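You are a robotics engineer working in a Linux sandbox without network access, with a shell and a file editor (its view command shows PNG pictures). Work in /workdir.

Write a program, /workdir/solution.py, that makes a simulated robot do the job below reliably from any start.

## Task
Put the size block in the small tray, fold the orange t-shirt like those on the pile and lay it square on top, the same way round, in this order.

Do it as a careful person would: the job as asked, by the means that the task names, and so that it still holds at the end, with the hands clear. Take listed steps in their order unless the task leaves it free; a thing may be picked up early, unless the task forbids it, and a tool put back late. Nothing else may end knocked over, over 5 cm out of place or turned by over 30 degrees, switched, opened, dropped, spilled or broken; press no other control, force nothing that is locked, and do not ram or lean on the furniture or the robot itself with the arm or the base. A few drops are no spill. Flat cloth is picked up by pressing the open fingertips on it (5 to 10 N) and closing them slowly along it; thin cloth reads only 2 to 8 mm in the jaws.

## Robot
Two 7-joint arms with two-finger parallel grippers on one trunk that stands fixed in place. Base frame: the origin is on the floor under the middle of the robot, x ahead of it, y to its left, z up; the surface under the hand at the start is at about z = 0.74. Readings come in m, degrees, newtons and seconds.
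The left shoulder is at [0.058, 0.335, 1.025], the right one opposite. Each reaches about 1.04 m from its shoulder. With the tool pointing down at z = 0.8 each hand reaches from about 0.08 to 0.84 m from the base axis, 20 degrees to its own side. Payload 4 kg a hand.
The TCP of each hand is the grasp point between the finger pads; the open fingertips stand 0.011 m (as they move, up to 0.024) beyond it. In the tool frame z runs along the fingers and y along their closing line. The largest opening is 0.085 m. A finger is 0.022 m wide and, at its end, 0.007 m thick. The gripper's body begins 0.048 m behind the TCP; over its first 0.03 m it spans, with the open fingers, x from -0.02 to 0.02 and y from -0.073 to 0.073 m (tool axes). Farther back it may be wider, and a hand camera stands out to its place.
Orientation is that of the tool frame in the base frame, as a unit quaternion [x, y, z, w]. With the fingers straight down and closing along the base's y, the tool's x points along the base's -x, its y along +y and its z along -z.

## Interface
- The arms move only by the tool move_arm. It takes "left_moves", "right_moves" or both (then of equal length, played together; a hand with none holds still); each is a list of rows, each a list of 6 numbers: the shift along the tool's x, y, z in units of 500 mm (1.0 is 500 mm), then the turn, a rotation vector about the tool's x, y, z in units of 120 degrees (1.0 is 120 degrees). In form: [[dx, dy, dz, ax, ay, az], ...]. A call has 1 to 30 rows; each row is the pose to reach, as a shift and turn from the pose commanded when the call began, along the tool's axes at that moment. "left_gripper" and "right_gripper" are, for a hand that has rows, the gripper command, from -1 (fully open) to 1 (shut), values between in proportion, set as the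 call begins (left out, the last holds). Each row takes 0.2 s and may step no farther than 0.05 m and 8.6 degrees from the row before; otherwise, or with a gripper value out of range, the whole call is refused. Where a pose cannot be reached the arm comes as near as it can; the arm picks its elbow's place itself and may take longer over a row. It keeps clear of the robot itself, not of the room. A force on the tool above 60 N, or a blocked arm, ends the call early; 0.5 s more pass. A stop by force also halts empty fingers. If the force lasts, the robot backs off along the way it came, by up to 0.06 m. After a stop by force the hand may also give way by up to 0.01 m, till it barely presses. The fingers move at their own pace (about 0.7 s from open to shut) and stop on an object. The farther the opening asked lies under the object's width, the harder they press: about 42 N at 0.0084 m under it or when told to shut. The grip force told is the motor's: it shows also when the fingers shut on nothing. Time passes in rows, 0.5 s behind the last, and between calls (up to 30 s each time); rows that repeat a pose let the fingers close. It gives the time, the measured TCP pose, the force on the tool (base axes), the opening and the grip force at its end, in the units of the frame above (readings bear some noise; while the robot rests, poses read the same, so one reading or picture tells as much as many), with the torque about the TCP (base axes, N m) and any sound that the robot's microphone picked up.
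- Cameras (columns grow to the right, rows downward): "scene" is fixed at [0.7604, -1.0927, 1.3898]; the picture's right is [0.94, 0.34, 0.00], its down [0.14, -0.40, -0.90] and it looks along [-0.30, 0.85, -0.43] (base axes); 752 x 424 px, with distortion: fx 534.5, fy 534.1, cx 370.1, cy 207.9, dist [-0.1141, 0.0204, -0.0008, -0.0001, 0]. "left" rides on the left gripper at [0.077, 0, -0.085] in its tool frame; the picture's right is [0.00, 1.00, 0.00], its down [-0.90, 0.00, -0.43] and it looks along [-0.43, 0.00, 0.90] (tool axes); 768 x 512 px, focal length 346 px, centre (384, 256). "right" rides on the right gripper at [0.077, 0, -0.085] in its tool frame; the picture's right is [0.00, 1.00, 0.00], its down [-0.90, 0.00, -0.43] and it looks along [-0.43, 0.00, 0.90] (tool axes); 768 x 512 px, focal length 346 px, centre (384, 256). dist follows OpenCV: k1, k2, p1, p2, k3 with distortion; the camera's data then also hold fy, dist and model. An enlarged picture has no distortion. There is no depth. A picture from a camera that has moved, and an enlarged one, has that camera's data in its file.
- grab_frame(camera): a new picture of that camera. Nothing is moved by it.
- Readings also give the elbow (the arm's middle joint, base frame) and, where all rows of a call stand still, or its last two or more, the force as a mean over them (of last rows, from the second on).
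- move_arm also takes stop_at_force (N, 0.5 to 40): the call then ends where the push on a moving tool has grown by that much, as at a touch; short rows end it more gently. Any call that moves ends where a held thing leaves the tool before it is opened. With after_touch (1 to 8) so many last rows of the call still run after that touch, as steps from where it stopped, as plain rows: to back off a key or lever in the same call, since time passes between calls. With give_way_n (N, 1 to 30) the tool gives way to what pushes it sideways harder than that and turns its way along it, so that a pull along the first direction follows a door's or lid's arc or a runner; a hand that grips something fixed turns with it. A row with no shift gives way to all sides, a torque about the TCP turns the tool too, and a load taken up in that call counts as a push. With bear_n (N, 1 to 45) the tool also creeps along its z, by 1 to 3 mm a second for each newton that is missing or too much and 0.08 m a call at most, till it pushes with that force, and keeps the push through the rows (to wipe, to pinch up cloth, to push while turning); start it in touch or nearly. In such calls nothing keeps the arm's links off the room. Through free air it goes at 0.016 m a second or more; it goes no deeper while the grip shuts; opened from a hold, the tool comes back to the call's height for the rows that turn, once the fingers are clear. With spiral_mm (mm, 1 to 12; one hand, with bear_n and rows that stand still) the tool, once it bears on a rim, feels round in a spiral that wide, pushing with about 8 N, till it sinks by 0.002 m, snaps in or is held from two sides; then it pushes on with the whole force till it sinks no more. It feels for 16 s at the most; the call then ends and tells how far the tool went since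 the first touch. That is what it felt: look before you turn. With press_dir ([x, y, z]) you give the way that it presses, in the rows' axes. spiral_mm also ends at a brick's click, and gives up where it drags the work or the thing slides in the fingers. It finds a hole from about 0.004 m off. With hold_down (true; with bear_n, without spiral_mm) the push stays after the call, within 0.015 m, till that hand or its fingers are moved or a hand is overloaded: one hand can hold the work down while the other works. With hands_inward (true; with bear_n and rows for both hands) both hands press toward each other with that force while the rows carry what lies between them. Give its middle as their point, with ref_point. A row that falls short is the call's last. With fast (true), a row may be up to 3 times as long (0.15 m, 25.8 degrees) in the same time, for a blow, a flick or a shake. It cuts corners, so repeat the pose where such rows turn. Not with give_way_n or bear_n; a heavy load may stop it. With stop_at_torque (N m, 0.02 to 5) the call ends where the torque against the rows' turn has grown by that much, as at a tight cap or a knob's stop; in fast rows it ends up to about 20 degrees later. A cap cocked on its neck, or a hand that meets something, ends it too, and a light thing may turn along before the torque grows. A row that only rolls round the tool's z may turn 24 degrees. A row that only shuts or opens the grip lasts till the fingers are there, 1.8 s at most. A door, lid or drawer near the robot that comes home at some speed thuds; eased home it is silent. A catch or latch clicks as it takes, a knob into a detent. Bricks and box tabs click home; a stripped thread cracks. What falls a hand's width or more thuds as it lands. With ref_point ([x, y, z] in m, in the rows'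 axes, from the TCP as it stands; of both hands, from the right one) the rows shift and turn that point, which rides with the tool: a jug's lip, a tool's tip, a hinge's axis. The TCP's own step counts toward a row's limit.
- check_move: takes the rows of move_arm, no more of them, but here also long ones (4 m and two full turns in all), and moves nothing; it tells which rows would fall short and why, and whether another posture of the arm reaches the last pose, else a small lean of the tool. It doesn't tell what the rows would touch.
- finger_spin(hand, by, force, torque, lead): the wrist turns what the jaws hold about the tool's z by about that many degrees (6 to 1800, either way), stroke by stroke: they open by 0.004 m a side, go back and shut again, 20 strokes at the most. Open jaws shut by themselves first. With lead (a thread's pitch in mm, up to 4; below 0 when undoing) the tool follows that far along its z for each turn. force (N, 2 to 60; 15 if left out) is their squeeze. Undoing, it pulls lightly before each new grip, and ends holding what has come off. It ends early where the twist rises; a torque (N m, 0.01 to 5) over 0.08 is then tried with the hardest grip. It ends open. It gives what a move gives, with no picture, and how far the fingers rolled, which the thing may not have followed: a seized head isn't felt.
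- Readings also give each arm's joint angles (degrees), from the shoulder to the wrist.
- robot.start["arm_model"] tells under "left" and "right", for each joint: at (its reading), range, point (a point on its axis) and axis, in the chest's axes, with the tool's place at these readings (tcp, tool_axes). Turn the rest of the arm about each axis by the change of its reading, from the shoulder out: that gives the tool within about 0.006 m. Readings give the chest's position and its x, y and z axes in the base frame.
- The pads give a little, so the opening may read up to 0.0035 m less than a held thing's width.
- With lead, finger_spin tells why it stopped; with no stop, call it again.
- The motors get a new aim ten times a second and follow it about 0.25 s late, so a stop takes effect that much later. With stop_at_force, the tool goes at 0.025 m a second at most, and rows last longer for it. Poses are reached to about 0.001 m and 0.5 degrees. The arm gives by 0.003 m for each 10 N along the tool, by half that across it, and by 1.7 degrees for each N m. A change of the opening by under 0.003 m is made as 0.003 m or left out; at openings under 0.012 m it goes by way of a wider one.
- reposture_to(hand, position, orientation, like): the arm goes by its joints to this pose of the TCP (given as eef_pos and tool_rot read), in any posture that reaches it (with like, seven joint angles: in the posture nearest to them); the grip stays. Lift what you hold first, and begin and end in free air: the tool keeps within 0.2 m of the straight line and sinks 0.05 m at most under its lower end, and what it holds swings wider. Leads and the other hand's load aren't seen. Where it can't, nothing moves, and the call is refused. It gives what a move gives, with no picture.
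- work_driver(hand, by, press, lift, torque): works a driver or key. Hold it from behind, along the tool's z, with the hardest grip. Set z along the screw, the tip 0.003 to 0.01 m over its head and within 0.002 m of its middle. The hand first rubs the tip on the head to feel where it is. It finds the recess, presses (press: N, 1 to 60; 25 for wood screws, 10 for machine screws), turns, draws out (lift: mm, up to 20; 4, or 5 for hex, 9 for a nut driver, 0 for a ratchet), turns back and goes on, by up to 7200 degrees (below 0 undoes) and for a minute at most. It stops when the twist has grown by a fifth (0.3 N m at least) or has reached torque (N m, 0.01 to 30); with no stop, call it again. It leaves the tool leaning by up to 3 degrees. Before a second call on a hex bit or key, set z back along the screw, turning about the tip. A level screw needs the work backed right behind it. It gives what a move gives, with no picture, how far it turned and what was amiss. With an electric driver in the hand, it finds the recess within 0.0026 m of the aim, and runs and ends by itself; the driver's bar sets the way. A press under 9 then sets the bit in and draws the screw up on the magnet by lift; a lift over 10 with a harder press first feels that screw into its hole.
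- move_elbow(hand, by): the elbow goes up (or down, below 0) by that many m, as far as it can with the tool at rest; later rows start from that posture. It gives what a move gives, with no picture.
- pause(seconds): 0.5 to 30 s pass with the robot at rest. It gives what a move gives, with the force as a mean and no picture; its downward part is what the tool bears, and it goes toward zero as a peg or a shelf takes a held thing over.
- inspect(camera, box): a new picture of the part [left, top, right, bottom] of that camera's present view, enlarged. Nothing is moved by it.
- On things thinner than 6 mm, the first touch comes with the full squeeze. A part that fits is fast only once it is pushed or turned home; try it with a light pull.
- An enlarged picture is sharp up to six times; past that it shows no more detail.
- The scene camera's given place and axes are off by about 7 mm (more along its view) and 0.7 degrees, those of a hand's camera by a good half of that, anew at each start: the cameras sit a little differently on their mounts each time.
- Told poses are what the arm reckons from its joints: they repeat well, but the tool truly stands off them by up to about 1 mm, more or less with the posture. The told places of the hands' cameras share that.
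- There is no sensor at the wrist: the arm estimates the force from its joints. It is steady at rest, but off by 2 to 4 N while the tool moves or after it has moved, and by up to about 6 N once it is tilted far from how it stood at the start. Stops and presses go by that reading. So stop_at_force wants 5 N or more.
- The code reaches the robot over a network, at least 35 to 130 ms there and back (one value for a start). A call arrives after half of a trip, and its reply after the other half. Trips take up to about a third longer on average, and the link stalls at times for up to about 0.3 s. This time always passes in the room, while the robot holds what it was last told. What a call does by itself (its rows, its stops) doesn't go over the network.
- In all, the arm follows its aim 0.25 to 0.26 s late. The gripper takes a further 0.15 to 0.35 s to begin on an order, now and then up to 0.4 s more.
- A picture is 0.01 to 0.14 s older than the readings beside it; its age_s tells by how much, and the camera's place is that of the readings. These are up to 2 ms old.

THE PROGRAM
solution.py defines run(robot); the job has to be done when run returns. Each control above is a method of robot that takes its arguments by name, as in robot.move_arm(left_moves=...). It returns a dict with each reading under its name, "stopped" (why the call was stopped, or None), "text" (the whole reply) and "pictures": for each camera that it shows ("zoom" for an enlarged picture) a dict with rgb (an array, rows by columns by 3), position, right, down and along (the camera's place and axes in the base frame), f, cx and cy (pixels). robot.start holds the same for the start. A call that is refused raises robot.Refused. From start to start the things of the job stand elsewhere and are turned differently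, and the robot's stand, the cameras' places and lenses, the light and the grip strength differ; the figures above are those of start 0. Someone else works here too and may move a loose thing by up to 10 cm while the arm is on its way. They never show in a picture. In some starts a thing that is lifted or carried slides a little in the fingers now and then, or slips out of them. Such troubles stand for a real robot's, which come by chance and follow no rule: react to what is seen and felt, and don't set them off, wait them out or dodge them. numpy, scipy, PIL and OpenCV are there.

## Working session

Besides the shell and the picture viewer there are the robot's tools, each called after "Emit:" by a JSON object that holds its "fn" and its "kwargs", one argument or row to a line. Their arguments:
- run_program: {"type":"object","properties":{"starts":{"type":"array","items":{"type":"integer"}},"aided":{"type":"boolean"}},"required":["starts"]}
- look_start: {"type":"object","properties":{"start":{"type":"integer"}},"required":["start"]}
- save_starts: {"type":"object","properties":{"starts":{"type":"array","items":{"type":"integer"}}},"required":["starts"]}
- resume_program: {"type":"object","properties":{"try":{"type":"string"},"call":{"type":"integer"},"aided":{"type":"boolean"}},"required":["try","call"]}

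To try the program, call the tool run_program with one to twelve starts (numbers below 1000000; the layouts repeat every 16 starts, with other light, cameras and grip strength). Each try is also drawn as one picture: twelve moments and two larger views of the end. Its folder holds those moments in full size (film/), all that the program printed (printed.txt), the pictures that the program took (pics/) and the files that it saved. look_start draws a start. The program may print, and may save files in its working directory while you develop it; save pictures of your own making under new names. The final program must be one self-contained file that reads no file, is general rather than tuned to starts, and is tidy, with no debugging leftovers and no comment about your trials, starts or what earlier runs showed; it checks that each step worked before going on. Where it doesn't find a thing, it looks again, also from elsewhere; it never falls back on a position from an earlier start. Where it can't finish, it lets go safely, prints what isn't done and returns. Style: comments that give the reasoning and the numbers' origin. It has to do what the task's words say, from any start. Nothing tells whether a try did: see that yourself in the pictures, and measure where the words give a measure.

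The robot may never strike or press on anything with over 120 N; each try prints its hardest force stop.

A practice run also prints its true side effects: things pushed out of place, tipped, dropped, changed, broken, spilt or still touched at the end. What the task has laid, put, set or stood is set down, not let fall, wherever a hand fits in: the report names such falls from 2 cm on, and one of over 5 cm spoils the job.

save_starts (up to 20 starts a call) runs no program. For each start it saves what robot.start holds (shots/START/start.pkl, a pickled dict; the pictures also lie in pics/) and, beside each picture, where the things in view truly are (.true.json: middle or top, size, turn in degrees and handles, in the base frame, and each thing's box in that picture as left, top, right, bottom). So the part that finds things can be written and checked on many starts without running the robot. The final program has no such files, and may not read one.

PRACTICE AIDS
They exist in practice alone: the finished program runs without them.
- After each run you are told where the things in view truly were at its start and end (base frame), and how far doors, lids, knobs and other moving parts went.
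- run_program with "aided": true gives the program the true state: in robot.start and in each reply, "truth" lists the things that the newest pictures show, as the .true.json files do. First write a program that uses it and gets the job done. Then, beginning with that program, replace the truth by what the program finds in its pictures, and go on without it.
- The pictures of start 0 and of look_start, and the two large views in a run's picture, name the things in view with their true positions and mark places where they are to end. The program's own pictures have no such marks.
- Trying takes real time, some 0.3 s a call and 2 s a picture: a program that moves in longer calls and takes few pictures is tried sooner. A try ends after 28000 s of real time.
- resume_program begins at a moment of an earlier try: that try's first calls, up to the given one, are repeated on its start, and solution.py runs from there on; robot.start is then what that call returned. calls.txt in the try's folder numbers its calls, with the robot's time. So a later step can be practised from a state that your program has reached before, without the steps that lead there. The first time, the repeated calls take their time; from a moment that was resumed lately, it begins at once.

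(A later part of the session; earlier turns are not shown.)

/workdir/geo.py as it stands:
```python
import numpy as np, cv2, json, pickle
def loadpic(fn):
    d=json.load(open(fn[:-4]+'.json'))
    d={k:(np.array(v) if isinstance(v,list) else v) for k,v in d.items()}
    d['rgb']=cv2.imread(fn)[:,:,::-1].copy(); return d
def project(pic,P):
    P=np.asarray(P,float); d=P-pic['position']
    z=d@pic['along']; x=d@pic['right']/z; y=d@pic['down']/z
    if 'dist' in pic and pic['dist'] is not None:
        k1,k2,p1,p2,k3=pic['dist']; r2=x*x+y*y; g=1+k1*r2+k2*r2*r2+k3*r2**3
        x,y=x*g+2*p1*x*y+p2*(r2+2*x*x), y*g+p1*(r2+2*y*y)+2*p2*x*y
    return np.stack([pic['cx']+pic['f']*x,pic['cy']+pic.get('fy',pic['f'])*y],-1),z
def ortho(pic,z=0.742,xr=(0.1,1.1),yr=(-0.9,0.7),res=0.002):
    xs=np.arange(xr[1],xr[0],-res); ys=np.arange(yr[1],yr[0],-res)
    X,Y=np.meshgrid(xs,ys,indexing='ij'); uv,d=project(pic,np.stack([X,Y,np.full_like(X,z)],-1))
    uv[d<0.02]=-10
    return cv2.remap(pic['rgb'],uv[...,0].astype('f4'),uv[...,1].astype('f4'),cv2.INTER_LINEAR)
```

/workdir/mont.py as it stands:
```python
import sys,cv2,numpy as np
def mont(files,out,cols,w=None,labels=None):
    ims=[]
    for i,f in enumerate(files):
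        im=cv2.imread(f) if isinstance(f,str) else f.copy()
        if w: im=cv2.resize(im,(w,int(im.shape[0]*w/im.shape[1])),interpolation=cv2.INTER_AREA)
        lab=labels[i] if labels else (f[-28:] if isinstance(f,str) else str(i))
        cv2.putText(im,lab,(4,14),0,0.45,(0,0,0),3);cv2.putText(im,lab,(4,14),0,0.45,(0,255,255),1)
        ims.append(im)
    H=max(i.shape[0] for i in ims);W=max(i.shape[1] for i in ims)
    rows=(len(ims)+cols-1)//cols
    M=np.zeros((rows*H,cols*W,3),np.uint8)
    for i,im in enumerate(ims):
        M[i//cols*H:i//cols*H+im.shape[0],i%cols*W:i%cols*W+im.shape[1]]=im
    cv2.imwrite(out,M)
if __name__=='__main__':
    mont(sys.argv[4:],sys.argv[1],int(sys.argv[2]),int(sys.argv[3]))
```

```bash
cd /workdir && cat parts/50_shirt.py parts/90_run.py parts/x3.py parts/xs.py
```

```text
# ---------------------------------------------------------------- the shirt

# Half the outline of the shirt lying flat, measured in pictures from above, as (down from the collar, aside):
# neck, collar, shoulder, sleeve with its upper and lower tip, armpit, hem.
HALF = np.array([(0.010, 0), (0.006, 0.035), (0, 0.059), (0.014, 0.070), (0.051, 0.152), (0.092, 0.2135), (0.142, 0.271),
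                 (0.230, 0.2025), (0.219, 0.17), (0.483, 0.175), (0.483, 0)])
SHAPE = np.vstack([HALF, HALF[-2:0:-1] * [1, -1]])
EDGE = np.vstack([np.linspace(a, b, 1 + int(np.linalg.norm(b - a) / 0.01), endpoint=False)
                  for a, b in zip(SHAPE, np.roll(SHAPE, -1, axis=0))])
YOKE = EDGE[EDGE[:, 0] < 0.075]
CHEST = np.array(list(itertools.product((0.075, 0.11), np.linspace(-0.14, 0.14, 8))))
PRINT = Box((0.15, 0), 0, (0.055, 0.035))
SHOULDER_GRIP = np.array([0.066, 0.164])  # 8 mm inside the edge, at the sleeve's seam.
SLOPE = 33.0  # Of the edge there, in degrees.
LENGTH = HALF[-1, 0]
VARIANT = 0


class Shirt:
    """What a survey shows of the shirt: its patch on the map and what is seen of its print."""

    def __init__(self, mask, marks):
        self.mask, self.field, self.edge = mask, outside(mask), outline(mask)
        # The table can pass for the print along the outline, where the cameras disagree.
        self.marks = GRID[marks & (self.field < -0.015)]
        self.front_up = len(self.marks) * CELL ** 2 > 0.0002

    def tip(self, direction, among=None):
        """The middle of that part of the outline which lies farthest in a direction."""
        edge = self.edge if among is None else self.edge[among]
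        if not len(edge):
            raise Trouble('a corner of the shirt was not found')
        depth = edge @ unit(direction)
        close = (depth > depth.max() - 0.003) & (np.linalg.norm(edge - edge[depth.argmax()], axis=1) < 0.03)
        return edge[close].mean(0)

    def misfit(self, poses):
        """How badly the yoke's outline fits for poses (x, y, bearing of the way down), in m."""
        along = way(poses[:, 2]).T[:, None]
        aside = along[..., ::-1] * [-1, 1]

        def depths(local):
            return sample(self.field, poses[:, None, :2] + local[:, :1] * along + local[:, 1:] * aside)

        cost = np.abs(depths(YOKE)).clip(0, 0.012).mean(1) + depths(CHEST).clip(0, 0.012).mean(1)
        if self.front_up:
            offset = np.median(self.marks, axis=0) - poses[:, None, :2]
            local = np.stack([(offset * along).sum(-1), (offset * aside).sum(-1)], -1)[:, 0]
            cost += 0.1 * PRINT.distance(local).clip(0, 0.05)
        return cost

    def yoke(self):
        """The shirt's frame (at the collar, bearing toward the hem) that fits neck and shoulders best, and its misfit."""
        poses = np.array([(*(p - 0.01 * way(a)), a) for p in self.edge[::3] for a in range(0, 360, 4)])
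        fits = [optimize.minimize(lambda q: self.misfit(q[None] * [1, 1, 400])[0], start / [1, 1, 400], method='Nelder-Mead',
                                  options={'initial_simplex': start / [1, 1, 400] + 0.005 * np.eye(4, 3), 'xatol': 3e-4, 'fatol': 1e-5})
                for start in poses[np.argsort(self.misfit(poses))[:8]]]
        best = min(fits, key=lambda fit: fit.fun)
        return Box(best.x[:2], wrap(400 * best.x[2])), best.fun

    def sides(self, slack):
        """The outline's straight sides as (start, end, how many of these are right-angled corners), the cloth on their left."""
        points = cv2.approxPolyDP(self.edge.astype(np.float32), slack, True)[:, 0].astype(float)
        if cv2.contourArea(points.astype(np.float32), oriented=True) < 0:
            points = points[::-1]
        lines = [(a, b) for a, b in zip(points, np.roll(points, -1, axis=0)) if np.linalg.norm(b - a) > 0.06]
        square = [np.linalg.norm(d - a) < 0.04 and 62 < wrap(bearing(b - a) - bearing(d - c)) < 118
                  for (c, d), (a, b) in zip(lines[-1:] + lines, lines)]
        return [(a, b, first, last) for (a, b), first, last in zip(lines, square, square[1:] + square[:1])]

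    def spread(self):
        """The frame that fits the whole outline best, and how much (m^2) is missing from that shape or lies outside it."""
        def depths(q):
            return sample(self.field, Box(q[:2], 400 * q[2]).place(EDGE))

        # The flat shirt's centre of area lies 0.235 m down from the collar.
        starts = [[*(GRID[self.mask].mean(0) - 0.235 * way(a)), a / 400] for a in range(0, 360, 10)]
        best = optimize.least_squares(depths, min(starts, key=lambda q: np.abs(depths(q)).mean()), loss='cauchy', f_scale=0.005).x
        pose = Box(best[:2], wrap(400 * best[2]))
        shape = outside(filled(pose.place(SHAPE)))
        return pose, area((shape < -0.015) & ~self.mask) + area((shape > 0.015) & self.mask)


class Folder(Bench):
    """Spreads the shirt on its face with the collar toward the robot, folds it and lays it on the pile."""

    @property
    def collar_x(self):
        """Where the collar is to lie: at the near edge, for the hem to be in reach, but clear of the trunk."""
        return max(self.near + 0.03, 0.25)

    def shirt_in(self, views, height=0.004):
        mask = merged(views, 'orange', height, hidden=(self.pile.corners(0.012), self.pile_top))
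        mask = largest(mask & filled(self.table.corners(0.03)), 0.012)
        return None if mask is None else Shirt(mask, np.any([v.plan('white', height) for v in views], axis=0))

    def find_shirt(self, height=0.004, ahead=0.2):
        for views in itertools.chain([self.survey(self.lane, ahead)], self.sweep(0.2)):
            shirt = self.shirt_in(views, height)
            if shirt:
                return shirt
        raise Trouble('the shirt was not found')

    def grasp_heap(self, shirt):
        """The left hand takes the top of a heap. Closing high up, it gets only the top layers."""
        arms, hand = self.arms, 'left'
        middle = GRID[shirt.mask].mean(0)
        R = frame(*stance(hand, middle, 90))
        arms.move({'right': [self.stand_by('right')], hand: [(at(middle, 0.22), R)]}, jaws={hand: JAWS})
        for height in (0.06, 0.045, 0.032):
            arms.move({hand: [(at(middle, 0.12), R), (at(middle, height), R)]}, speed=0.2, jaws={hand: JAWS})
            arms.hold([hand], jaws=0.0)
            if arms.width(hand) > 0.001:
                return
        raise Trouble('the heap could not be grasped')

    def grasp_tip(self, shirt, tip):
        """The left hand pinches a tip of the outline."""
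        inward = unit(GRID[shirt.mask & (np.linalg.norm(GRID - tip, axis=-1) < 0.05)].mean(0) - tip)
        xy = tip + 0.02 * inward
        R = frame(*stance('left', xy, bearing(inward) + 90))
        self.arms.move({'right': [self.stand_by('right')], 'left': [(at(xy, 0.22), R)]})
        pinch(self.arms, {'left': (xy, R)})

    def lay_by_trail(self):
        """Lets the shirt hang from the left hand and draws it out on the table; the right takes the tip that trails.

        That tip hung lowest: it is a sleeve or a corner of the hem. Held by two such corners and drawn over
        the table, the shirt lies folded just once, along the line between them.
        """
        arms = self.arms
        x, R = max(self.near + 0.2, 0.46), frame(-90, 20)
        # The longest line across the shirt measures 0.56 m. Flatter than 45 degrees, the way down doesn't pile it up.
        carry(arms, {'left': [(at(arms.pos('left'), 0.25), None), (at([x, self.lane - 0.2], 0.6), R)]}, speed=0.3, soft=True, rest=3)
        carry(arms, {'left': [(at([x, self.lane + 0.33], 0.16), R)]}, speed=0.25)
        arms.move({'right': [camera_pose([x - 0.08, self.lane - 0.12], 0.45)]}, jaws={'right': OPEN}, rest=1)
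        shirt = self.shirt_in([self.view('right')])
        if not shirt:
            raise Trouble('the trailing tip was not seen')
        tip = shirt.tip([0, -1])
        xy = tip + 0.018 * unit(GRID[shirt.mask & (np.linalg.norm(GRID - tip, axis=-1) < 0.05)].mean(0) - tip)
        grips = {'left': (-90, 20), 'right': stance('right', xy, 90)}
        log('TRAIL', tip, truth(arms) and truth(arms)['own_corners'])
        pinch(arms, {'right': (xy, frame(*grips['right']))})
        self.lay(grips, np.linalg.norm(arms.pos('left') - arms.pos('right')), 0.38, taut=True)

    def lay(self, grips, span, hang, goal=90, beyond=0.06, twist=0.0, back=0.0, taut=False):
        """Lifts the shirt, held by both hands with those (head, lean), till it hangs free, and draws it onto the table.

        span: between the hands; hang: of the cloth below them; beyond: how far it will reach past them;
        goal: bearing from the right hand to the left, 90 to draw it toward the robot, 0 or 180 to draw it sideways;
        twist, back: degrees by which each hand turns inward on the way up, and back at the end; taut: feel for the span.
        """
        arms = self.arms
        start, gap = (arms.pos('left') + arms.pos('right'))[:2] / 2, arms.pos('left') - arms.pos('right')
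        line, half = 90 + wrap(bearing(gap) - 90), span / 2
        if goal == 90:
            end, away = np.array([self.collar_x + beyond, self.lane]), way(0)
            # The hands stay 7 cm from the wall.
            run = min(hang + 0.05, self.near + 2 * self.table.half[0] - 0.07 - end[0])
        else:
            # The far hand is highest on its own side.
            away, run = way(90 if goal == 0 else -90), hang + 0.05
            end = np.array([self.near + 0.27, self.lane]) - (0.24 - beyond) * away
        # Cameras that face each other need a lean to stay apart.
        leans = {h: 15 * (abs(wrap(grips[h][0] - line - 90 - 90 * SIDE[h])) < 60) for h in HANDS}

        def both(*stops):
            """stops: (middle between the hands, height, share of the turn, degrees by which the hands have turned back)"""
            return {h: [(at(middle + SIDE[h] * half * way(line + share * (goal - line)), height),
                         frame(grips[h][0] + share * (goal - line - SIDE[h] * twist) + SIDE[h] * undone,
                               grips[h][1] + share * (leans[h] - grips[h][1])))
                        for middle, height, share, undone in stops] for h in HANDS}

        def rising(*shares):
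            return [(start + s * (end + 0.28 * away - start), 0.2 + s * (hang - 0.14), s, 0) for s in shares]

        top = end + run * away, hang + 0.055, 1, 0
        lift = (start, max(0.11, *(arms.pos(h)[2] - TABLE for h in HANDS)), 0, 0)
        if taut:
            carry(arms, both(lift, *rising(0.5, 1)), speed=0.3, soft=True)
            half += 0.06
            arms.move(both(*rising(1)), speed=0.05, stop_at_force=5)
            half = np.linalg.norm(arms.pos('left') - arms.pos('right')) / 2 - 0.012
            log('  taut', span, 2 * half, arms.state['left_force'], arms.state['right_force'])
            carry(arms, both(*rising(1), top), speed=0.25, soft=True, rest=1)
        else:
            carry(arms, both(lift, *rising(0.25, 0.5, 0.75, 1), top), speed=0.3, soft=True, rest=2)
        # Down at 45 degrees, the cloth is laid as fast as it is drawn.
        carry(arms, both((end + 0.14 * away, 0.14, 1, 0), (end + 0.025 * away, 0.033, 1, back), (end, 0.028, 1, back)), speed=0.2)
        release(arms, HANDS)

    def lay_by_edge(self, a, b, hang):
        """Takes a straight edge at its ends a and b, the cloth lying to the left of the way from a to b, and lays it."""
        along = unit(b - a)
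        ends = sorted((p + 0.012 * across(along) for p in (a + 0.02 * along, b - 0.02 * along)), key=lambda p: -p[1])
        points, line = dict(zip(HANDS, ends)), bearing(ends[0] - ends[1])
        grips = {h: stance(h, points[h], line, turn=90 - line) for h in HANDS}
        log('edge', points, line, grips)
        pinch(self.arms, {h: (points[h], frame(*grips[h])) for h in HANDS})
        self.lay(grips, np.linalg.norm(ends[0] - ends[1]) - 0.004, hang, beyond=0.02)

    def lay_by_shoulders(self, yoke, front_up):
        """Lifts the shirt by its shoulders and draws it onto the table, on its face and with the collar toward the robot.

        Where that would cross the arms, it is given a quarter turn first, and the hands change shoulders next time.
        """
        # The side of the shirt that goes to the left hand, and the bearing of the line from the right hand to the left.
        mirror = -1 if front_up else 1
        line, goal = 90 + wrap(yoke.angle + 90 * mirror - 90), 90
        if abs(line - 90) > 105:
            mirror, line = -mirror, 90 + wrap(line + 90)
            goal = 0 if line < 90 else 180
        points = {h: yoke.place(SHOULDER_GRIP * [1, mirror * SIDE[h]]) for h in HANDS}
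        # Turning the hands swings the sleeves by 55 degrees toward the side that will lie uppermost, so that they don't get under it.
        twist = (55 if goal == 90 else -55) - mirror * SLOPE
        grips = {h: stance(h, points[h], line - SIDE[h] * mirror * SLOPE, turn=goal - line - SIDE[h] * twist) for h in HANDS}
        log('shoulders', points, line, goal, grips, twist)
        pinch(self.arms, {h: (points[h], frame(*grips[h])) for h in HANDS})
        self.lay(grips, 2 * SHOULDER_GRIP[1] - 0.006, LENGTH - SHOULDER_GRIP[0], goal, SHOULDER_GRIP[0], twist, 15 if goal == 90 else -15)

    def spread_out(self, attempts=9):
        """Works the shirt until it lies flat on its face. Returns it and its frame."""
        for attempt in range(attempts + 1):
            try:
                shirt = self.find_shirt()
                yoke, yoke_off = shirt.yoke()
                # The side that the hands held last is a fold, and the cloth's own edges lie beyond it.
                fold = shirt.edge[:, 0].min() + 0.11
                sides = [(a, b, first and a[0] > fold, last and b[0] > fold) for slack in (0.009, 0.02) for a, b, first, last in shirt.sides(slack)]
                hems = [(a, b) for a, b, first, last in sides if first and last and 0.28 < np.linalg.norm(b - a) < 0.38]
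                cornered = sorted((s for s in sides[:len(shirt.sides(0.009))] if s[2] or s[3]), key=lambda s: -np.linalg.norm(s[1] - s[0]))
                pose, amiss = shirt.spread()
                size = area(shirt.mask)
                log('SHIRT area %.3f front %s yoke %.4f hems %d corners %d amiss %.4f' % (size, shirt.front_up, yoke_off, len(hems), len(cornered), amiss),
                    'pose', pose.centre, round(pose.angle, 1), 'truth', truth(self.arms) and truth(self.arms)['own_corners'])
                if amiss < 0.004 and not shirt.front_up and abs(pose.angle) < 12 and pose.centre[0] < self.collar_x + 0.04:
                    return shirt, pose
                if attempt == attempts:
                    break
                if size < 0.045:
                    if VARIANT == 2:
                        middle = GRID[shirt.mask].mean(0)
                        self.grasp_tip(shirt, shirt.edge[np.argmax(np.linalg.norm(shirt.edge - middle, axis=1))])
                    else:
                        self.grasp_heap(shirt)
                    self.lay_by_trail()
                elif yoke_off < 0.003 and size > 0.07:
                    self.lay_by_shoulders(yoke, shirt.front_up)
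                elif amiss < 0.012:
                    self.lay_by_shoulders(pose, shirt.front_up)
                elif hems:
                    self.lay_by_edge(*hems[0], LENGTH - 0.012)
                elif cornered:
                    a, b, first, _ = cornered[0]
                    length = min(np.linalg.norm(b - a), 0.3)
                    if VARIANT != 1 and length > 0.22:
                        self.lay_by_edge(*((a, a + length * unit(b - a)) if first else (b - length * unit(b - a), b)), LENGTH - 0.012)
                    else:
                        self.grasp_tip(shirt, a if first else b)
                        self.lay_by_trail()
                else:
                    self.grasp_tip(shirt, shirt.tip([1, 0]))
                    self.lay_by_trail()
            except Trouble as trouble:
                log('trouble', trouble)
                self.let_go()
        raise Trouble('the shirt could not be spread out')

    def fold_side(self, shirt, pose, hand):
        """Folds the side next to that hand onto the back: it takes the hem's corner, the other hand the sleeve's tip."""
        arms, other, side = self.arms, OTHER[hand], SIDE[hand]
        local = pose.local(shirt.edge) * [1, side]
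        down, out = pose.axes[0], side * pose.axes[1]
        tip = shirt.tip(out - 0.15 * down, local[:, 0] < 0.25)
        corner = shirt.tip(out + down, local[:, 0] > 0.35)
        top = unit(tip - pose.point(0.05, 0.15 * side))
        points = {hand: corner - 0.02 * down - 0.008 * out, other: tip - 0.022 * top + 0.008 * side * -across(top)}
        # The sleeve's edge is mirrored by the fold, so its hand turns with it.
        turns = {hand: 0.0, other: -2 * wrap(bearing(top) - pose.angle)}
        grips = {hand: stance(hand, points[hand], pose.angle), other: next(stances(other, points[other], [bearing(top)], least=35), None)}
        if not grips[other]:
            raise Trouble('the sleeve is out of reach')
        log('side', hand, 'tip', pose.local(tip), 'corner', pose.local(corner), grips, turns)
        arms.move({hand: [(at(points[hand], 0.2), frame(*grips[hand]))]})
        pinch(arms, {h: (points[h], frame(*grips[h])) for h in HANDS})
        # The pinch draws in about a centimetre of cloth, so the fold comes that much nearer to the middle than it is aimed.
        crease = self.pile.half[1] + 0.011
        paths = {h: [] for h in HANDS}
        for share, h in itertools.product(np.linspace(0, 1, 7)[1:], HANDS):
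            radius, angle = (points[h] - pose.centre) @ out - crease, np.pi * share
            lean = grips[h][1] + (share * (15 - grips[h][1]) if h == other else 0)
            paths[h].append((at(points[h] - radius * (1 - np.cos(angle)) * out, TIPS + 0.75 * radius * np.sin(angle) + 0.012 * share),
                             frame(grips[h][0] + share * turns[h], lean)))
        carry(arms, paths, speed=0.2)
        release(arms, HANDS)
        arms.move({other: [(at([pose.centre[0] + 0.15, self.lane - 0.14 * side], 0.3), frame(0, 20))]})

    def fold_half(self, shirt, strip):
        """Carries the hem's corners over to the shoulders."""
        arms, down = self.arms, strip.axes[0]
        collar = (shirt.tip(-down) - strip.centre) @ down
        corners = {h: shirt.tip(down + SIDE[h] * strip.axes[1]) for h in HANDS}
        points = {h: strip.point(strip.local(corners[h])[0] - 0.012, strip.local(corners[h])[1] - 0.02 * SIDE[h]) for h in HANDS}
        grips = {h: min(stances(h, points[h], strip.angle - SIDE[h] * np.arange(30, 91, 7.5)), default=None,
                        key=lambda s: 1.5 * max(s[1], 40) + SIDE[h] * s[0]) for h in HANDS}
        if not all(grips.values()):
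            raise Trouble('the hem is out of reach')
        log('half', corners, grips, collar)
        pinch(arms, {h: (points[h], frame(*grips[h])) for h in HANDS}, jaws=0.05, thick=0.008)
        paths = {h: [] for h in HANDS}
        for share, h in itertools.product(np.linspace(0, 1, 9)[1:], HANDS):
            # The hem reaches 3 cm beyond the fingers, and is to end 2 cm short of the collar's edge.
            begin, end = strip.local(points[h]), np.array([collar + 0.05, SIDE[h] * (strip.half[1] - 0.027)])
            angle, mirrored = np.pi * share, min(-HEADS[0], 180 + SIDE[h] * (grips[h][0] - strip.angle))
            xy = strip.place(begin + (end - begin) * (1 - np.cos(angle)) / 2)
            head = grips[h][0] + share * (strip.angle - SIDE[h] * mirrored - grips[h][0])
            paths[h].append((at(xy, TIPS + 0.375 * (begin[0] - end[0]) * np.sin(angle) + 0.018 * share),
                             frame(head, grips[h][1] + share * (20 - grips[h][1]))))
        carry(arms, paths, speed=0.2)
        release(arms, HANDS)

    def lay_on_pile(self, bundle):
        """Lifts the bundle by its fold, sets its collar end on the pile's and draws it over, which turns its front up."""
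        arms, pile = self.arms, self.pile
        half, leans = bundle.half[1] - 0.028, {'left': 45, 'right': 10}
        points = {h: bundle.point(bundle.half[0] - 0.012, half * SIDE[h]) for h in HANDS}
        frames = {h: frame(bundle.angle - 90 * SIDE[h], leans[h]) for h in HANDS}
        pinch(arms, {h: (points[h], frames[h]) for h in HANDS}, jaws=0.055, thick=0.012)
        hang = 2 * bundle.half[0]

        def both(*stops):
            """stops: (Box, place along it, height of the pinched cloth). Both hands roll about the fold as far as the reach needs."""
            paths = {h: [] for h in HANDS}
            for box, along, height in stops:
                for roll in range(0, 91, 3):
                    turned = {h: rolled(frame(box.angle - 90 * SIDE[h], leans[h]), -box.axes[1], roll) for h in HANDS}
                    poses = {h: (at(box.point(along, half * SIDE[h]), height) + 0.018 * R @ frames[h].T @ UP, R) for h, R in turned.items()}
                    if all(strain(h, *poses[h]) <= 0 for h in HANDS):
                        break
                log('   stop', along, height, roll)
                for h in HANDS:
                    paths[h].append(poses[h])
            return paths

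        fold, top = bundle.half[0] - 0.012, self.pile_top
        carry(arms, both((bundle, fold - 0.04, 0.1), (bundle, fold - 0.13, 0.22), (bundle, fold - 0.13, top + hang + 0.03)), speed=0.2)
        collar = pile.half[0]
        carry(arms, both((pile, 0.0, top + hang + 0.03), (pile, collar, top + hang + 0.03)), speed=0.2, soft=True, rest=2)
        carry(arms, both((pile, collar, top + hang - 0.012), (pile, collar - 0.06, top + hang - 0.06), (pile, 0.0, top + 0.115),
                         (pile, 0.05 - collar, top + 0.035), (pile, 0.033 - collar, top + 0.025)), speed=0.15)
        release(arms, HANDS, 0.04)

    def fold(self):
        shirt, pose = self.spread_out()
        self.fold_side(shirt, pose, 'left')
        self.fold_side(self.find_shirt(), pose, 'right')
        shirt = self.find_shirt(0.01)
        strip = Box.fit(shirt.mask).facing(pose.angle)
        log('STRIP', pose.local(strip.centre), strip.angle - pose.angle, 2 * strip.half, 'out', strip.distance(shirt.edge).max())
        self.restore_tray(shirt.edge[:, 1].max())
        self.fold_half(shirt, strip)
        shirt = self.find_shirt(0.015, 0.1)
        bundle = Box.fit(shirt.mask).facing(pose.angle)
        log('BUNDLE', pose.local(bundle.centre), bundle.angle - pose.angle, 2 * bundle.half, 'out', bundle.distance(shirt.edge).max())
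        self.lay_on_pile(bundle)
        self.arms.rise(HANDS, 0.25)
        self.arms.move({'left': [self.stand_by('left')], 'right': [camera_pose(self.pile.centre - [0.05, 0], 0.5, 0, 16)]}, jaws={'right': OPEN}, rest=1)
        self.view('right')
        for head in (-60, 60):
            self.arms.move({'right': [camera_pose(self.pile.centre - 0.28 * way(head), 0.3, head, 60)]}, rest=1)
            self.view('right')


def run(robot):
    np.set_printoptions(precision=3, suppress=True)
    job = Folder(robot)
    try:
        job.get_ready()
        block = job.block_to_tray()
        job.measure_pile()
        job.calibrate(block)
        job.measure_pile()
        job.make_room()
        job.fold()
    except Trouble as trouble:
        job.let_go()
        print('Not done:', trouble)


LAYOUTS = [([0.4273, 0.17, 0.4916, -0.2312], [0.571, -0.35], -68.0), ([0.4944, 0.2259, 0.5123, -0.1807], [0.547, -0.325], -115.0), ([0.498, 0.2159, 0.4457, -0.1127], [0.46, -0.329], -104.0), ([0.376, -0.0002, 0.4565, -0.4294], [0.52, -0.554], -66.0), ([0.5112, 0.1838, 0.4283, -0.1664], [0.558, -0.332], -77.0), ([0.541, 0.0489, 0.473, -0.4114], [0.596, -0.514], -96.0), ([0.5083, 0.1929, 0.4852, -0.245], [0.594, -0.306], -74.0), ([0.5265, 0.1361, 0.2748, -0.6039], [0.6859657383688644, -0.4453083989060736], -93.0), ([0.4318, 0.159, 0.505, -0.2932], [0.486, -0.425], -105.0), ([0.3744, 0.0361, 0.4575, -0.4691], [0.54, -0.532], -80.0), ([0.5192, 0.1607, 0.4547, -0.2976], [0.593, -0.424], -105.0), ([0.4278, 0.1675, 0.4125, -0.2041], [0.589, -0.338], -96.0), ([0.4478, 0.1051, 0.534, -0.329], [0.615, -0.42], -114.0), ([0.4417, 0.1278, 0.416, -0.1955], [0.556, -0.392], -81.0), ([0.4517, 0.0871, 0.2738, -0.6014], [0.7111481456572267, -0.386529523872437], -75.0), ([0.5043, 0.2039, 0.4962, -0.2228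], [0.654, -0.477], -82.0)]


def setup(robot):
    """experiments only: skip the block, take the pile from the table above"""
    np.set_printoptions(precision=3, suppress=True)
    job = Folder(robot)
    key = np.r_[robot.start['left_eef_pos'][:2], robot.start['right_eef_pos'][:2]]
    l = int(np.argmin([np.linalg.norm(key - t[0]) for t in LAYOUTS]))
    job.get_ready()
    job.pile, job.pile_top = Box(LAYOUTS[l][1], LAYOUTS[l][2] + 90, (0.118, 0.106)), 0.06
    job.pile_print = job.pile.point(-0.043)
    log('layout', l); log('pile', job.pile.centre, job.pile.angle, job.pile.half - 0.004)
    job.block_in = lambda views, h: Box(job.tray_in(views).centre, 0, (0.001, 0.001))
    job.make_room()
    return job, l


def run(robot):
    global VARIANT
    job, l = setup(robot)
    VARIANT = {0: 0, 1: 1, 2: 0, 3: 1, 4: 2, 5: 0, 6: 2, 7: 1, 9: 2, 11: 0, 12: 1, 14: 2}[l]
    log('variant', VARIANT)
    try:
        job.spread_out(3)
        print('flat')
    except Trouble as t:
        print(t)


LAYOUTS = [([0.4273, 0.17, 0.4916, -0.2312], [0.571, -0.35], -68.0), ([0.4944, 0.2259, 0.5123, -0.1807], [0.547, -0.325], -115.0), ([0.498, 0.2159, 0.4457, -0.1127], [0.46, -0.329], -104.0), ([0.376, -0.0002, 0.4565, -0.4294], [0.52, -0.554], -66.0), ([0.5112, 0.1838, 0.4283, -0.1664], [0.558, -0.332], -77.0), ([0.541, 0.0489, 0.473, -0.4114], [0.596, -0.514], -96.0), ([0.5083, 0.1929, 0.4852, -0.245], [0.594, -0.306], -74.0), ([0.5265, 0.1361, 0.2748, -0.6039], [0.6859657383688644, -0.4453083989060736], -93.0), ([0.4318, 0.159, 0.505, -0.2932], [0.486, -0.425], -105.0), ([0.3744, 0.0361, 0.4575, -0.4691], [0.54, -0.532], -80.0), ([0.5192, 0.1607, 0.4547, -0.2976], [0.593, -0.424], -105.0), ([0.4278, 0.1675, 0.4125, -0.2041], [0.589, -0.338], -96.0), ([0.4478, 0.1051, 0.534, -0.329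], [0.615, -0.42], -114.0), ([0.4417, 0.1278, 0.416, -0.1955], [0.556, -0.392], -81.0), ([0.4517, 0.0871, 0.2738, -0.6014], [0.7111481456572267, -0.386529523872437], -75.0), ([0.5043, 0.2039, 0.4962, -0.2228], [0.654, -0.477], -82.0)]


def setup(robot):
    """experiments only: skip the block, take the pile from the table above"""
    np.set_printoptions(precision=3, suppress=True)
    job = Folder(robot)
    key = np.r_[robot.start['left_eef_pos'][:2], robot.start['right_eef_pos'][:2]]
    l = int(np.argmin([np.linalg.norm(key - t[0]) for t in LAYOUTS]))
    job.get_ready()
    job.pile, job.pile_top = Box(LAYOUTS[l][1], LAYOUTS[l][2] + 90, (0.118, 0.106)), 0.06
    job.pile_print = job.pile.point(-0.043)
    log('layout', l); log('pile', job.pile.centre, job.pile.angle, job.pile.half - 0.004)
    job.block_in = lambda views, h: Box(job.tray_in(views).centre, 0, (0.001, 0.001))
    job.make_room()
    return job, l
```

```bash
cd /workdir && cat sv.py tv.py t5.py; python sv.py 4 8 0.66 runs/022_start{48,49,51,53,54,60,62} && echo ok; nproc; free -g
```

```text
"""survey pictures of a run, one ortho each: sv.py out cols k run_dirs..."""
import sys,glob,re,cv2,numpy as np
from ort import ort
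from mont import mont
def surveys(d):
    fs=sorted(glob.glob(d+'/pics/*.png')); n=lambda f:int(f.split('/')[-1][:3]); out=[]
    for a,b in zip(fs,fs[1:]):
        if n(b)==n(a)+1 and 'left' in a and 'right' in b: out.append((a,b))
    return out
def lane(d):
    for l in open(d+'/log.txt'):
        if l.startswith('lane'): return float(l.split()[1])
    return 0
def near(d):
    for l in open(d+'/log.txt'):
        if l.startswith('table'): return float(re.findall(r'[-\d.]+',l)[0])
if __name__=='__main__':
    ims=[];lab=[]
    for d in sys.argv[4:]:
        sv=surveys(d)[-int(sys.argv[1]):]
        for a,b in sv:
            ims.append(ort(b,near(d)+0.62,lane(d)+0.36,0.72,0.64,float(sys.argv[3]),marks=False)); lab.append(d[-2:]+' '+b.split('/')[-1][:3])
    mont(ims,'v/a.png',int(sys.argv[2]),labels=lab)
import sys,glob,re,cv2,numpy as np
from sv import *
ims=[];lab=[]
for d in sys.argv[1:]:
    fs=sorted(glob.glob(d+'/pics/*.png')); sv=surveys(d); pair={f for p in sv for f in p}
    first=int(sv[-9][0].split('/')[-1][:3])
    one=[f for f in fs if f not in pair and int(f.split('/')[-1][:3])>first][:6]
    for f in one:
        ims.append(ort(f,max(near(d)+0.22,0.46)+0.16,lane(d)+0.3,0.6,0.32,1.05,z=0.01,marks=False)); lab.append(d[-2:]+' '+f.split('/')[-1][:5])
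mont(ims,'v/a.png',6,labels=lab)
import glob,time,cv2,numpy as np,re,sys
import solution as S
from geo import loadpic
from mont import mont
from sv import surveys,lane,near
np.set_printoptions(precision=3,suppress=True)
def draw(shirt,x1,y1,w=0.72,h=0.64):
    im=np.zeros(shirt.mask.shape+(3,),np.uint8); im[shirt.mask]=(0,80,160)
    P=lambda p:tuple(np.round(S.cells(p)).astype(int).tolist())
    c=np.round(S.cells(shirt.marks)).astype(int); im[c[:,1],c[:,0]]=255
    yoke,off=shirt.yoke()
    if off<0.004:
        for q in yoke.place(S.YOKE): cv2.circle(im,P(q),2,(0,255,0),-1)
    for a,b,f,l in shirt.sides(0.009):
        cv2.line(im,P(a),P(b),(255,255,0),1)
        if f: cv2.circle(im,P(a),5,(255,0,255),2)
    a=S.cells([x1,y1]).astype(int)
    return im[a[1]:a[1]+int(h/0.002),a[0]:a[0]+int(w/0.002)]
def folder(d):
    F=S.Folder.__new__(S.Folder); L=open(d+'/log.txt').read().split('\n')
    n=lambda l:[float(x) for x in re.findall(r'-?\d+\.?\d*',l)]
    t=n([l for l in L if l.startswith('table')][0]); F.table=S.Box(((t[0]+t[2])/2,(t[1]+t[3])/2),0,((t[2]-t[0])/2,(t[3]-t[1])/2))
    p=n([l for l in L if l.startswith('pile')][-1]); F.pile=S.Box(p[:2],p[2],np.array(p[3:5])+0.004); F.pile_top=0.062
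    return F
if __name__=='__main__':
  ims=[];lab=[]
  for s,ns in ((33,(140,179,204,229,253,289)),(35,(147,183)),(38,(223,248,261)),(40,(178,215)),(47,(141,))):
    d=f'runs/020_start{s}'; F=folder(d)
    for n in ns:
        views=[S.View(loadpic(f),0.085) for f in (f'{d}/pics/{n-1:03d}_left.png',f'{d}/pics/{n:03d}_right.png')]
        sh=F.shirt_in(views); ims.append(draw(sh,near(d)+0.62,lane(d)+0.36)); lab.append(f'{s} {n}')
  mont(ims,'v/a.png',7,w=250,labels=lab)
ok
2
               total        used        free      shared  buff/cache   available
Mem:               3           0           3           0           0           3
Swap:              0           0           0
```

View /workdir/v/a.png

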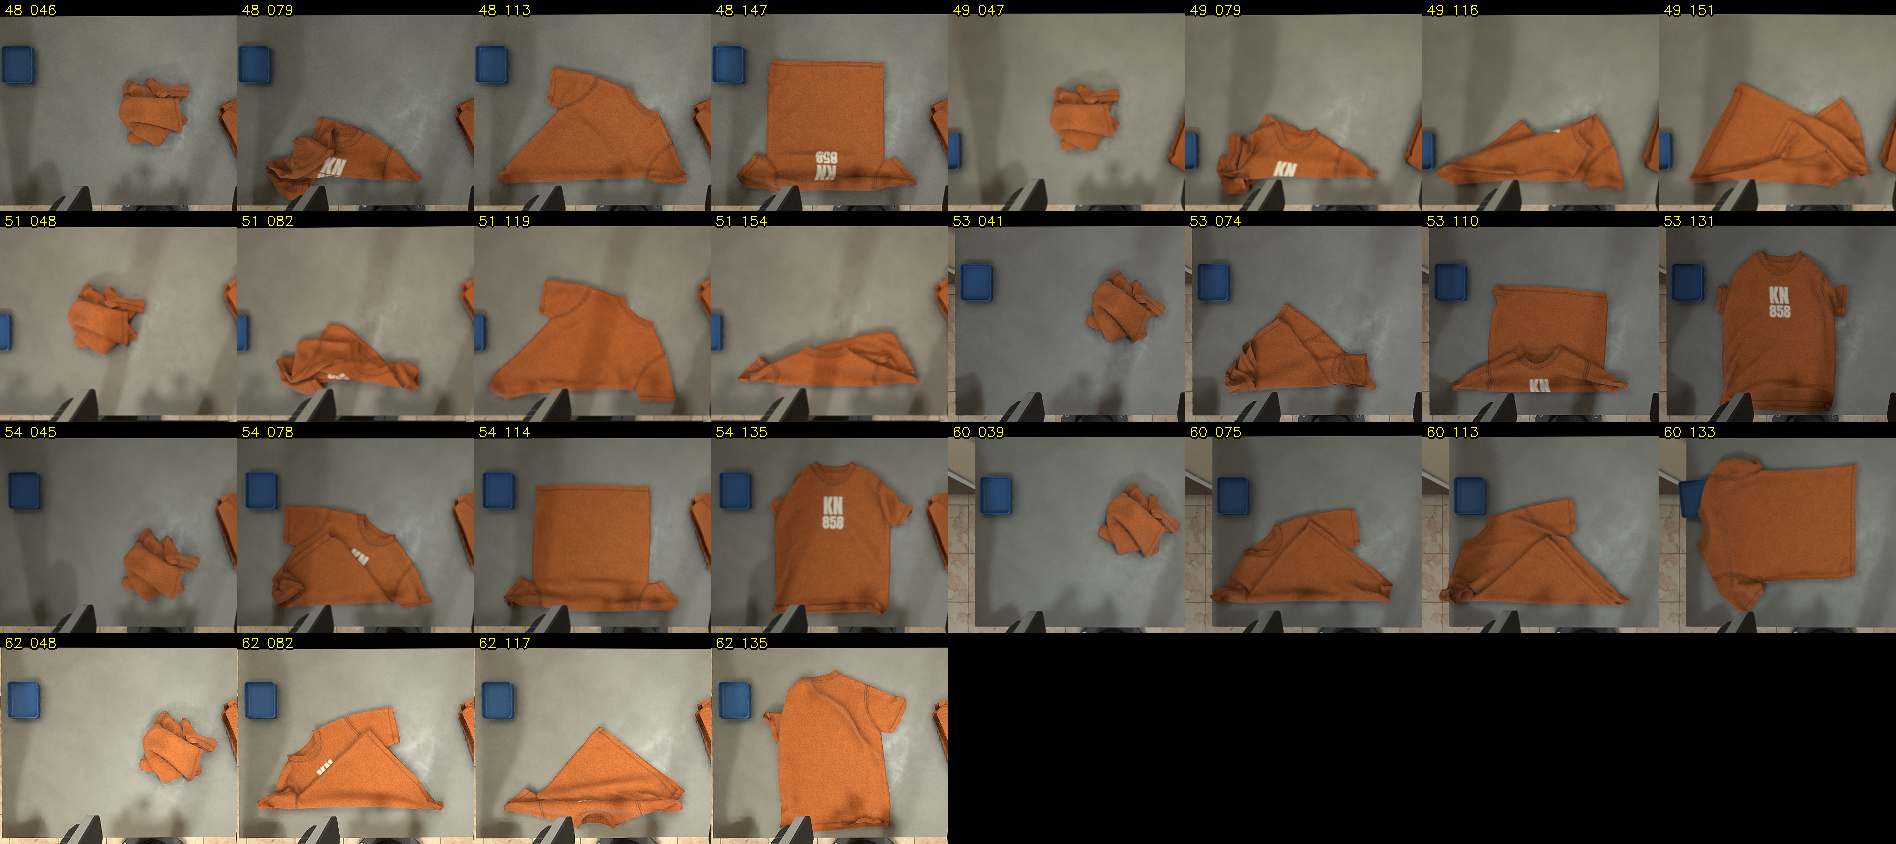

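```bash
cd /workdir && for s in 50 55 57 59; do echo == $s; grep -v '^   ' runs/022_start$s/log.txt | tail -8; grep 'close look' runs/022_start$s/log.txt; tail -5 runs/022_start$s/log.txt | cut -c1-220; ls runs/022_start$s/pics | grep png | tail -4; done
```

```text
== 50
layout 1
pile [ 0.547 -0.325] -25.0 [0.114 0.102]
lane 0.1209375803112874 room now -0.1654966 then 0.025 [0.33 0.49]
tray [0.334 0.298] 6.496323369489799 goal [0.33 0.49] 0.0
  close look [0.334 0.298] None
  close look [0.335 0.298] None
  close look [0.336 0.299] None
  close look [0.335 0.298] None
  close look [0.334 0.298] None
  close look [0.335 0.298] None
  close look [0.336 0.299] None
  close look [0.335 0.298] None
  close look [0.336 0.299] None
    46.9 w  65 move 4 rows  |l 0.204 0.307 1.104 F-0.5 w85.2 q-89,42,-162,119,27,96,-68 s59 |r 0.376 -0.580 1.200 F-0.8 w85.2 q-49,8,-7,71,-6,94,41 s2
    48.7 w  68 move 4 rows  |l 0.266 0.303 0.905 F0.4 w85.2 q-62,44,-112,140,50,66,-77 s60 |r 0.376 -0.580 1.200 F-0.7 w85.2 q-49,8,-7,71,-6,94,41 s2
  close look [0.335 0.298] None
    50.5 w  73 move 4 rows  |l 0.205 0.308 1.103 F-0.9 w85.2 q-88,43,-161,119,27,96,-68 s62 |r 0.376 -0.580 1.200 F-2.2 w85.2 q-49,8,-7,71,-6,94,41 s2
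034_left.png
036_left.png
039_left.png
041_left.png
== 55
layout 12
pile [ 0.615 -0.42 ] -24.0 [0.114 0.102]
lane 0.0248307423930601 room now -0.20491703 then 0.025 [0.5  0.39]
tray [0.5  0.17] 15.873753685036716 goal [0.5  0.39] 0.0
  close look [0.5  0.17] None
  close look [0.497 0.167] None
  close look [0.497 0.167] None
  close look [0.497 0.167] None
  close look [0.5  0.17] None
  close look [0.497 0.167] None
  close look [0.497 0.167] None
  close look [0.497 0.167] None
  close look [0.497 0.167] None
    41.6 w  62 move 4 rows  |l 0.367 0.190 1.104 F0.8 w85.3 q-53,29,-117,103,38,82,-57 s45 |r 0.382 -0.580 1.200 F-0.8 w85.3 q-93,24,-83,69,21,97,18 s39
    43.2 w  65 move 4 rows  |l 0.404 0.184 0.894 F-0.5 w85.3 q-28,36,-78,125,62,51,-76 s40 |r 0.381 -0.580 1.200 F-0.9 w85.3 q-93,24,-83,69,21,97,18 s39
  close look [0.497 0.167] None
    44.9 w  67 move 4 rows  |l 0.367 0.190 1.104 F0.3 w85.3 q-53,28,-116,103,38,82,-57 s43 |r 0.382 -0.580 1.200 F-0.3 w85.3 q-93,24,-83,69,21,97,18 s39
032_left.png
034_left.png
036_left.png
038_left.png
== 57
layout 5
pile [ 0.596 -0.514] -6.0 [0.114 0.102]
lane -0.09624632042537995 room now -0.19093272 then 0.025 [0.37 0.27]
tray [0.365 0.067] 22.76523354466311 goal [0.37 0.27] 0.0
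  close look [0.365 0.067] None
  close look [0.364 0.069] None
  close look [0.364 0.069] None
  close look [0.364 0.069] None
  close look [0.365 0.067] None
  close look [0.364 0.069] None
  close look [0.364 0.069] None
  close look [0.364 0.069] None
  close look [0.364 0.069] None
    49.1 w  67 move 4 rows  |l 0.240 0.115 1.104 F0.0 w85.3 q-28,32,-129,108,40,91,-83 s50 |r 0.380 -0.579 1.200 F0.4 w85.3 q-82,48,-122,69,55,117,-12 s92
    50.8 w  70 move 4 rows  |l 0.277 0.102 0.894 F-1.0 w85.3 q-7,37,-89,134,64,57,-101 s45 |r 0.380 -0.579 1.201 F0.3 w85.3 q-82,48,-122,69,55,117,-12 s92
  close look [0.364 0.069] None
    52.4 w  74 move 4 rows  |l 0.239 0.115 1.103 F-0.8 w85.3 q-29,32,-129,108,39,90,-82 s49 |r 0.380 -0.579 1.200 F-0.1 w85.3 q-82,48,-122,69,55,117,-12 s92
036_left.png
038_left.png
040_left.png
043_left.png
== 59
layout 8
pile [ 0.486 -0.425] -15.0 [0.114 0.102]
lane 0.007928784908738662 room now -0.056971665 then 0.025 [0.6  0.37]
tray [0.6   0.309] 30.119907331313485 goal [0.6  0.37] 0.0
  close look [0.6   0.309] None
  close look [0.601 0.313] None
  close look [0.601 0.312] None
  close look [0.601 0.313] None
  close look [0.6   0.309] None
  close look [0.601 0.313] None
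  close look [0.601 0.312] None
  close look [0.601 0.313] None
  close look [0.601 0.312] None
    44.9 w  66 move 4 rows  |l 0.469 0.315 1.105 F1.4 w85.2 q-58,37,-106,94,47,86,-45 s57 |r 0.380 -0.578 1.203 F-0.9 w85.2 q-83,13,-54,69,5,94,32 s17
    46.7 w  68 move 4 rows  |l 0.506 0.314 0.894 F0.5 w85.2 q-46,50,-82,114,69,62,-62 s56 |r 0.380 -0.579 1.203 F-1.0 w85.2 q-83,13,-54,69,5,94,32 s17
  close look [0.601 0.313] None
    48.3 w  72 move 4 rows  |l 0.470 0.317 1.104 F1.3 w85.2 q-59,37,-106,94,46,85,-45 s57 |r 0.380 -0.578 1.203 F0.4 w85.2 q-83,13,-54,69,5,94,32 s17
032_left.png
034_left.png
037_left.png
039_left.png
```

```bash
cd /workdir && cat mont.py geo.py ort.py && python -c "
from mont import mont
import cv2
fs=['runs/022_start50/pics/039_left.png','runs/022_start55/pics/036_left.png','runs/022_start57/pics/040_left.png','runs/022_start59/pics/037_left.png']
mont([cv2.imread(f) for f in fs],'v/b.png',4,w=450)"
```

```text
import sys,cv2,numpy as np
def mont(files,out,cols,w=None,labels=None):
    ims=[]
    for i,f in enumerate(files):
        im=cv2.imread(f) if isinstance(f,str) else f.copy()
        if w: im=cv2.resize(im,(w,int(im.shape[0]*w/im.shape[1])),interpolation=cv2.INTER_AREA)
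        lab=labels[i] if labels else (f[-28:] if isinstance(f,str) else str(i))
        cv2.putText(im,lab,(4,14),0,0.45,(0,0,0),3);cv2.putText(im,lab,(4,14),0,0.45,(0,255,255),1)
        ims.append(im)
    H=max(i.shape[0] for i in ims);W=max(i.shape[1] for i in ims)
    rows=(len(ims)+cols-1)//cols
    M=np.zeros((rows*H,cols*W,3),np.uint8)
    for i,im in enumerate(ims):
        M[i//cols*H:i//cols*H+im.shape[0],i%cols*W:i%cols*W+im.shape[1]]=im
    cv2.imwrite(out,M)
if __name__=='__main__':
    mont(sys.argv[4:],sys.argv[1],int(sys.argv[2]),int(sys.argv[3]))
import numpy as np, cv2, json, pickle
def loadpic(fn):
    d=json.load(open(fn[:-4]+'.json'))
    d={k:(np.array(v) if isinstance(v,list) else v) for k,v in d.items()}
    d['rgb']=cv2.imread(fn)[:,:,::-1].copy(); return d
def project(pic,P):
    P=np.asarray(P,float); d=P-pic['position']
    z=d@pic['along']; x=d@pic['right']/z; y=d@pic['down']/z
    if 'dist' in pic and pic['dist'] is not None:
        k1,k2,p1,p2,k3=pic['dist']; r2=x*x+y*y; g=1+k1*r2+k2*r2*r2+k3*r2**3
        x,y=x*g+2*p1*x*y+p2*(r2+2*x*x), y*g+p1*(r2+2*y*y)+2*p2*x*y
    return np.stack([pic['cx']+pic['f']*x,pic['cy']+pic.get('fy',pic['f'])*y],-1),z
def ortho(pic,z=0.742,xr=(0.1,1.1),yr=(-0.9,0.7),res=0.002):
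    xs=np.arange(xr[1],xr[0],-res); ys=np.arange(yr[1],yr[0],-res)
    X,Y=np.meshgrid(xs,ys,indexing='ij'); uv,d=project(pic,np.stack([X,Y,np.full_like(X,z)],-1))
    uv[d<0.02]=-10
    return cv2.remap(pic['rgb'],uv[...,0].astype('f4'),uv[...,1].astype('f4'),cv2.INTER_LINEAR)
import sys,glob,cv2,numpy as np
from geo import loadpic,project
from mont import mont
def ort(f,x1=0.95,y1=0.35,w=0.8,h=0.7,k=2.0,z=0.004,marks=True):
    p=loadpic(f); n=500*k
    X,Y=np.meshgrid(x1-np.arange(int(h*n))/n,y1-np.arange(int(w*n))/n,indexing='ij')
    uv=project(p,np.dstack([X,Y,X*0+0.74+z]))[0].astype('f4')
    o=cv2.remap(p['rgb'],np.clip(uv,-9,2000),None,cv2.INTER_CUBIC)[:,:,::-1].copy()
    if marks:
      for x in np.arange(0,1.2,0.1):
        for y in np.arange(-0.9,0.9,0.1):
            cv2.drawMarker(o,(int(round((y1-y)*n)),int(round((x1-x)*n))),(255,255,255),cv2.MARKER_CROSS,7)
    return o
if __name__=='__main__':
    a=sys.argv; x1,y1,w,h,k=map(float,a[1].split(','))
    mont([ort(f,x1,y1,w,h,k) for f in a[3:]],'/workdir/v/a.png',int(a[2]),labels=[f[5:] for f in a[3:]])
```

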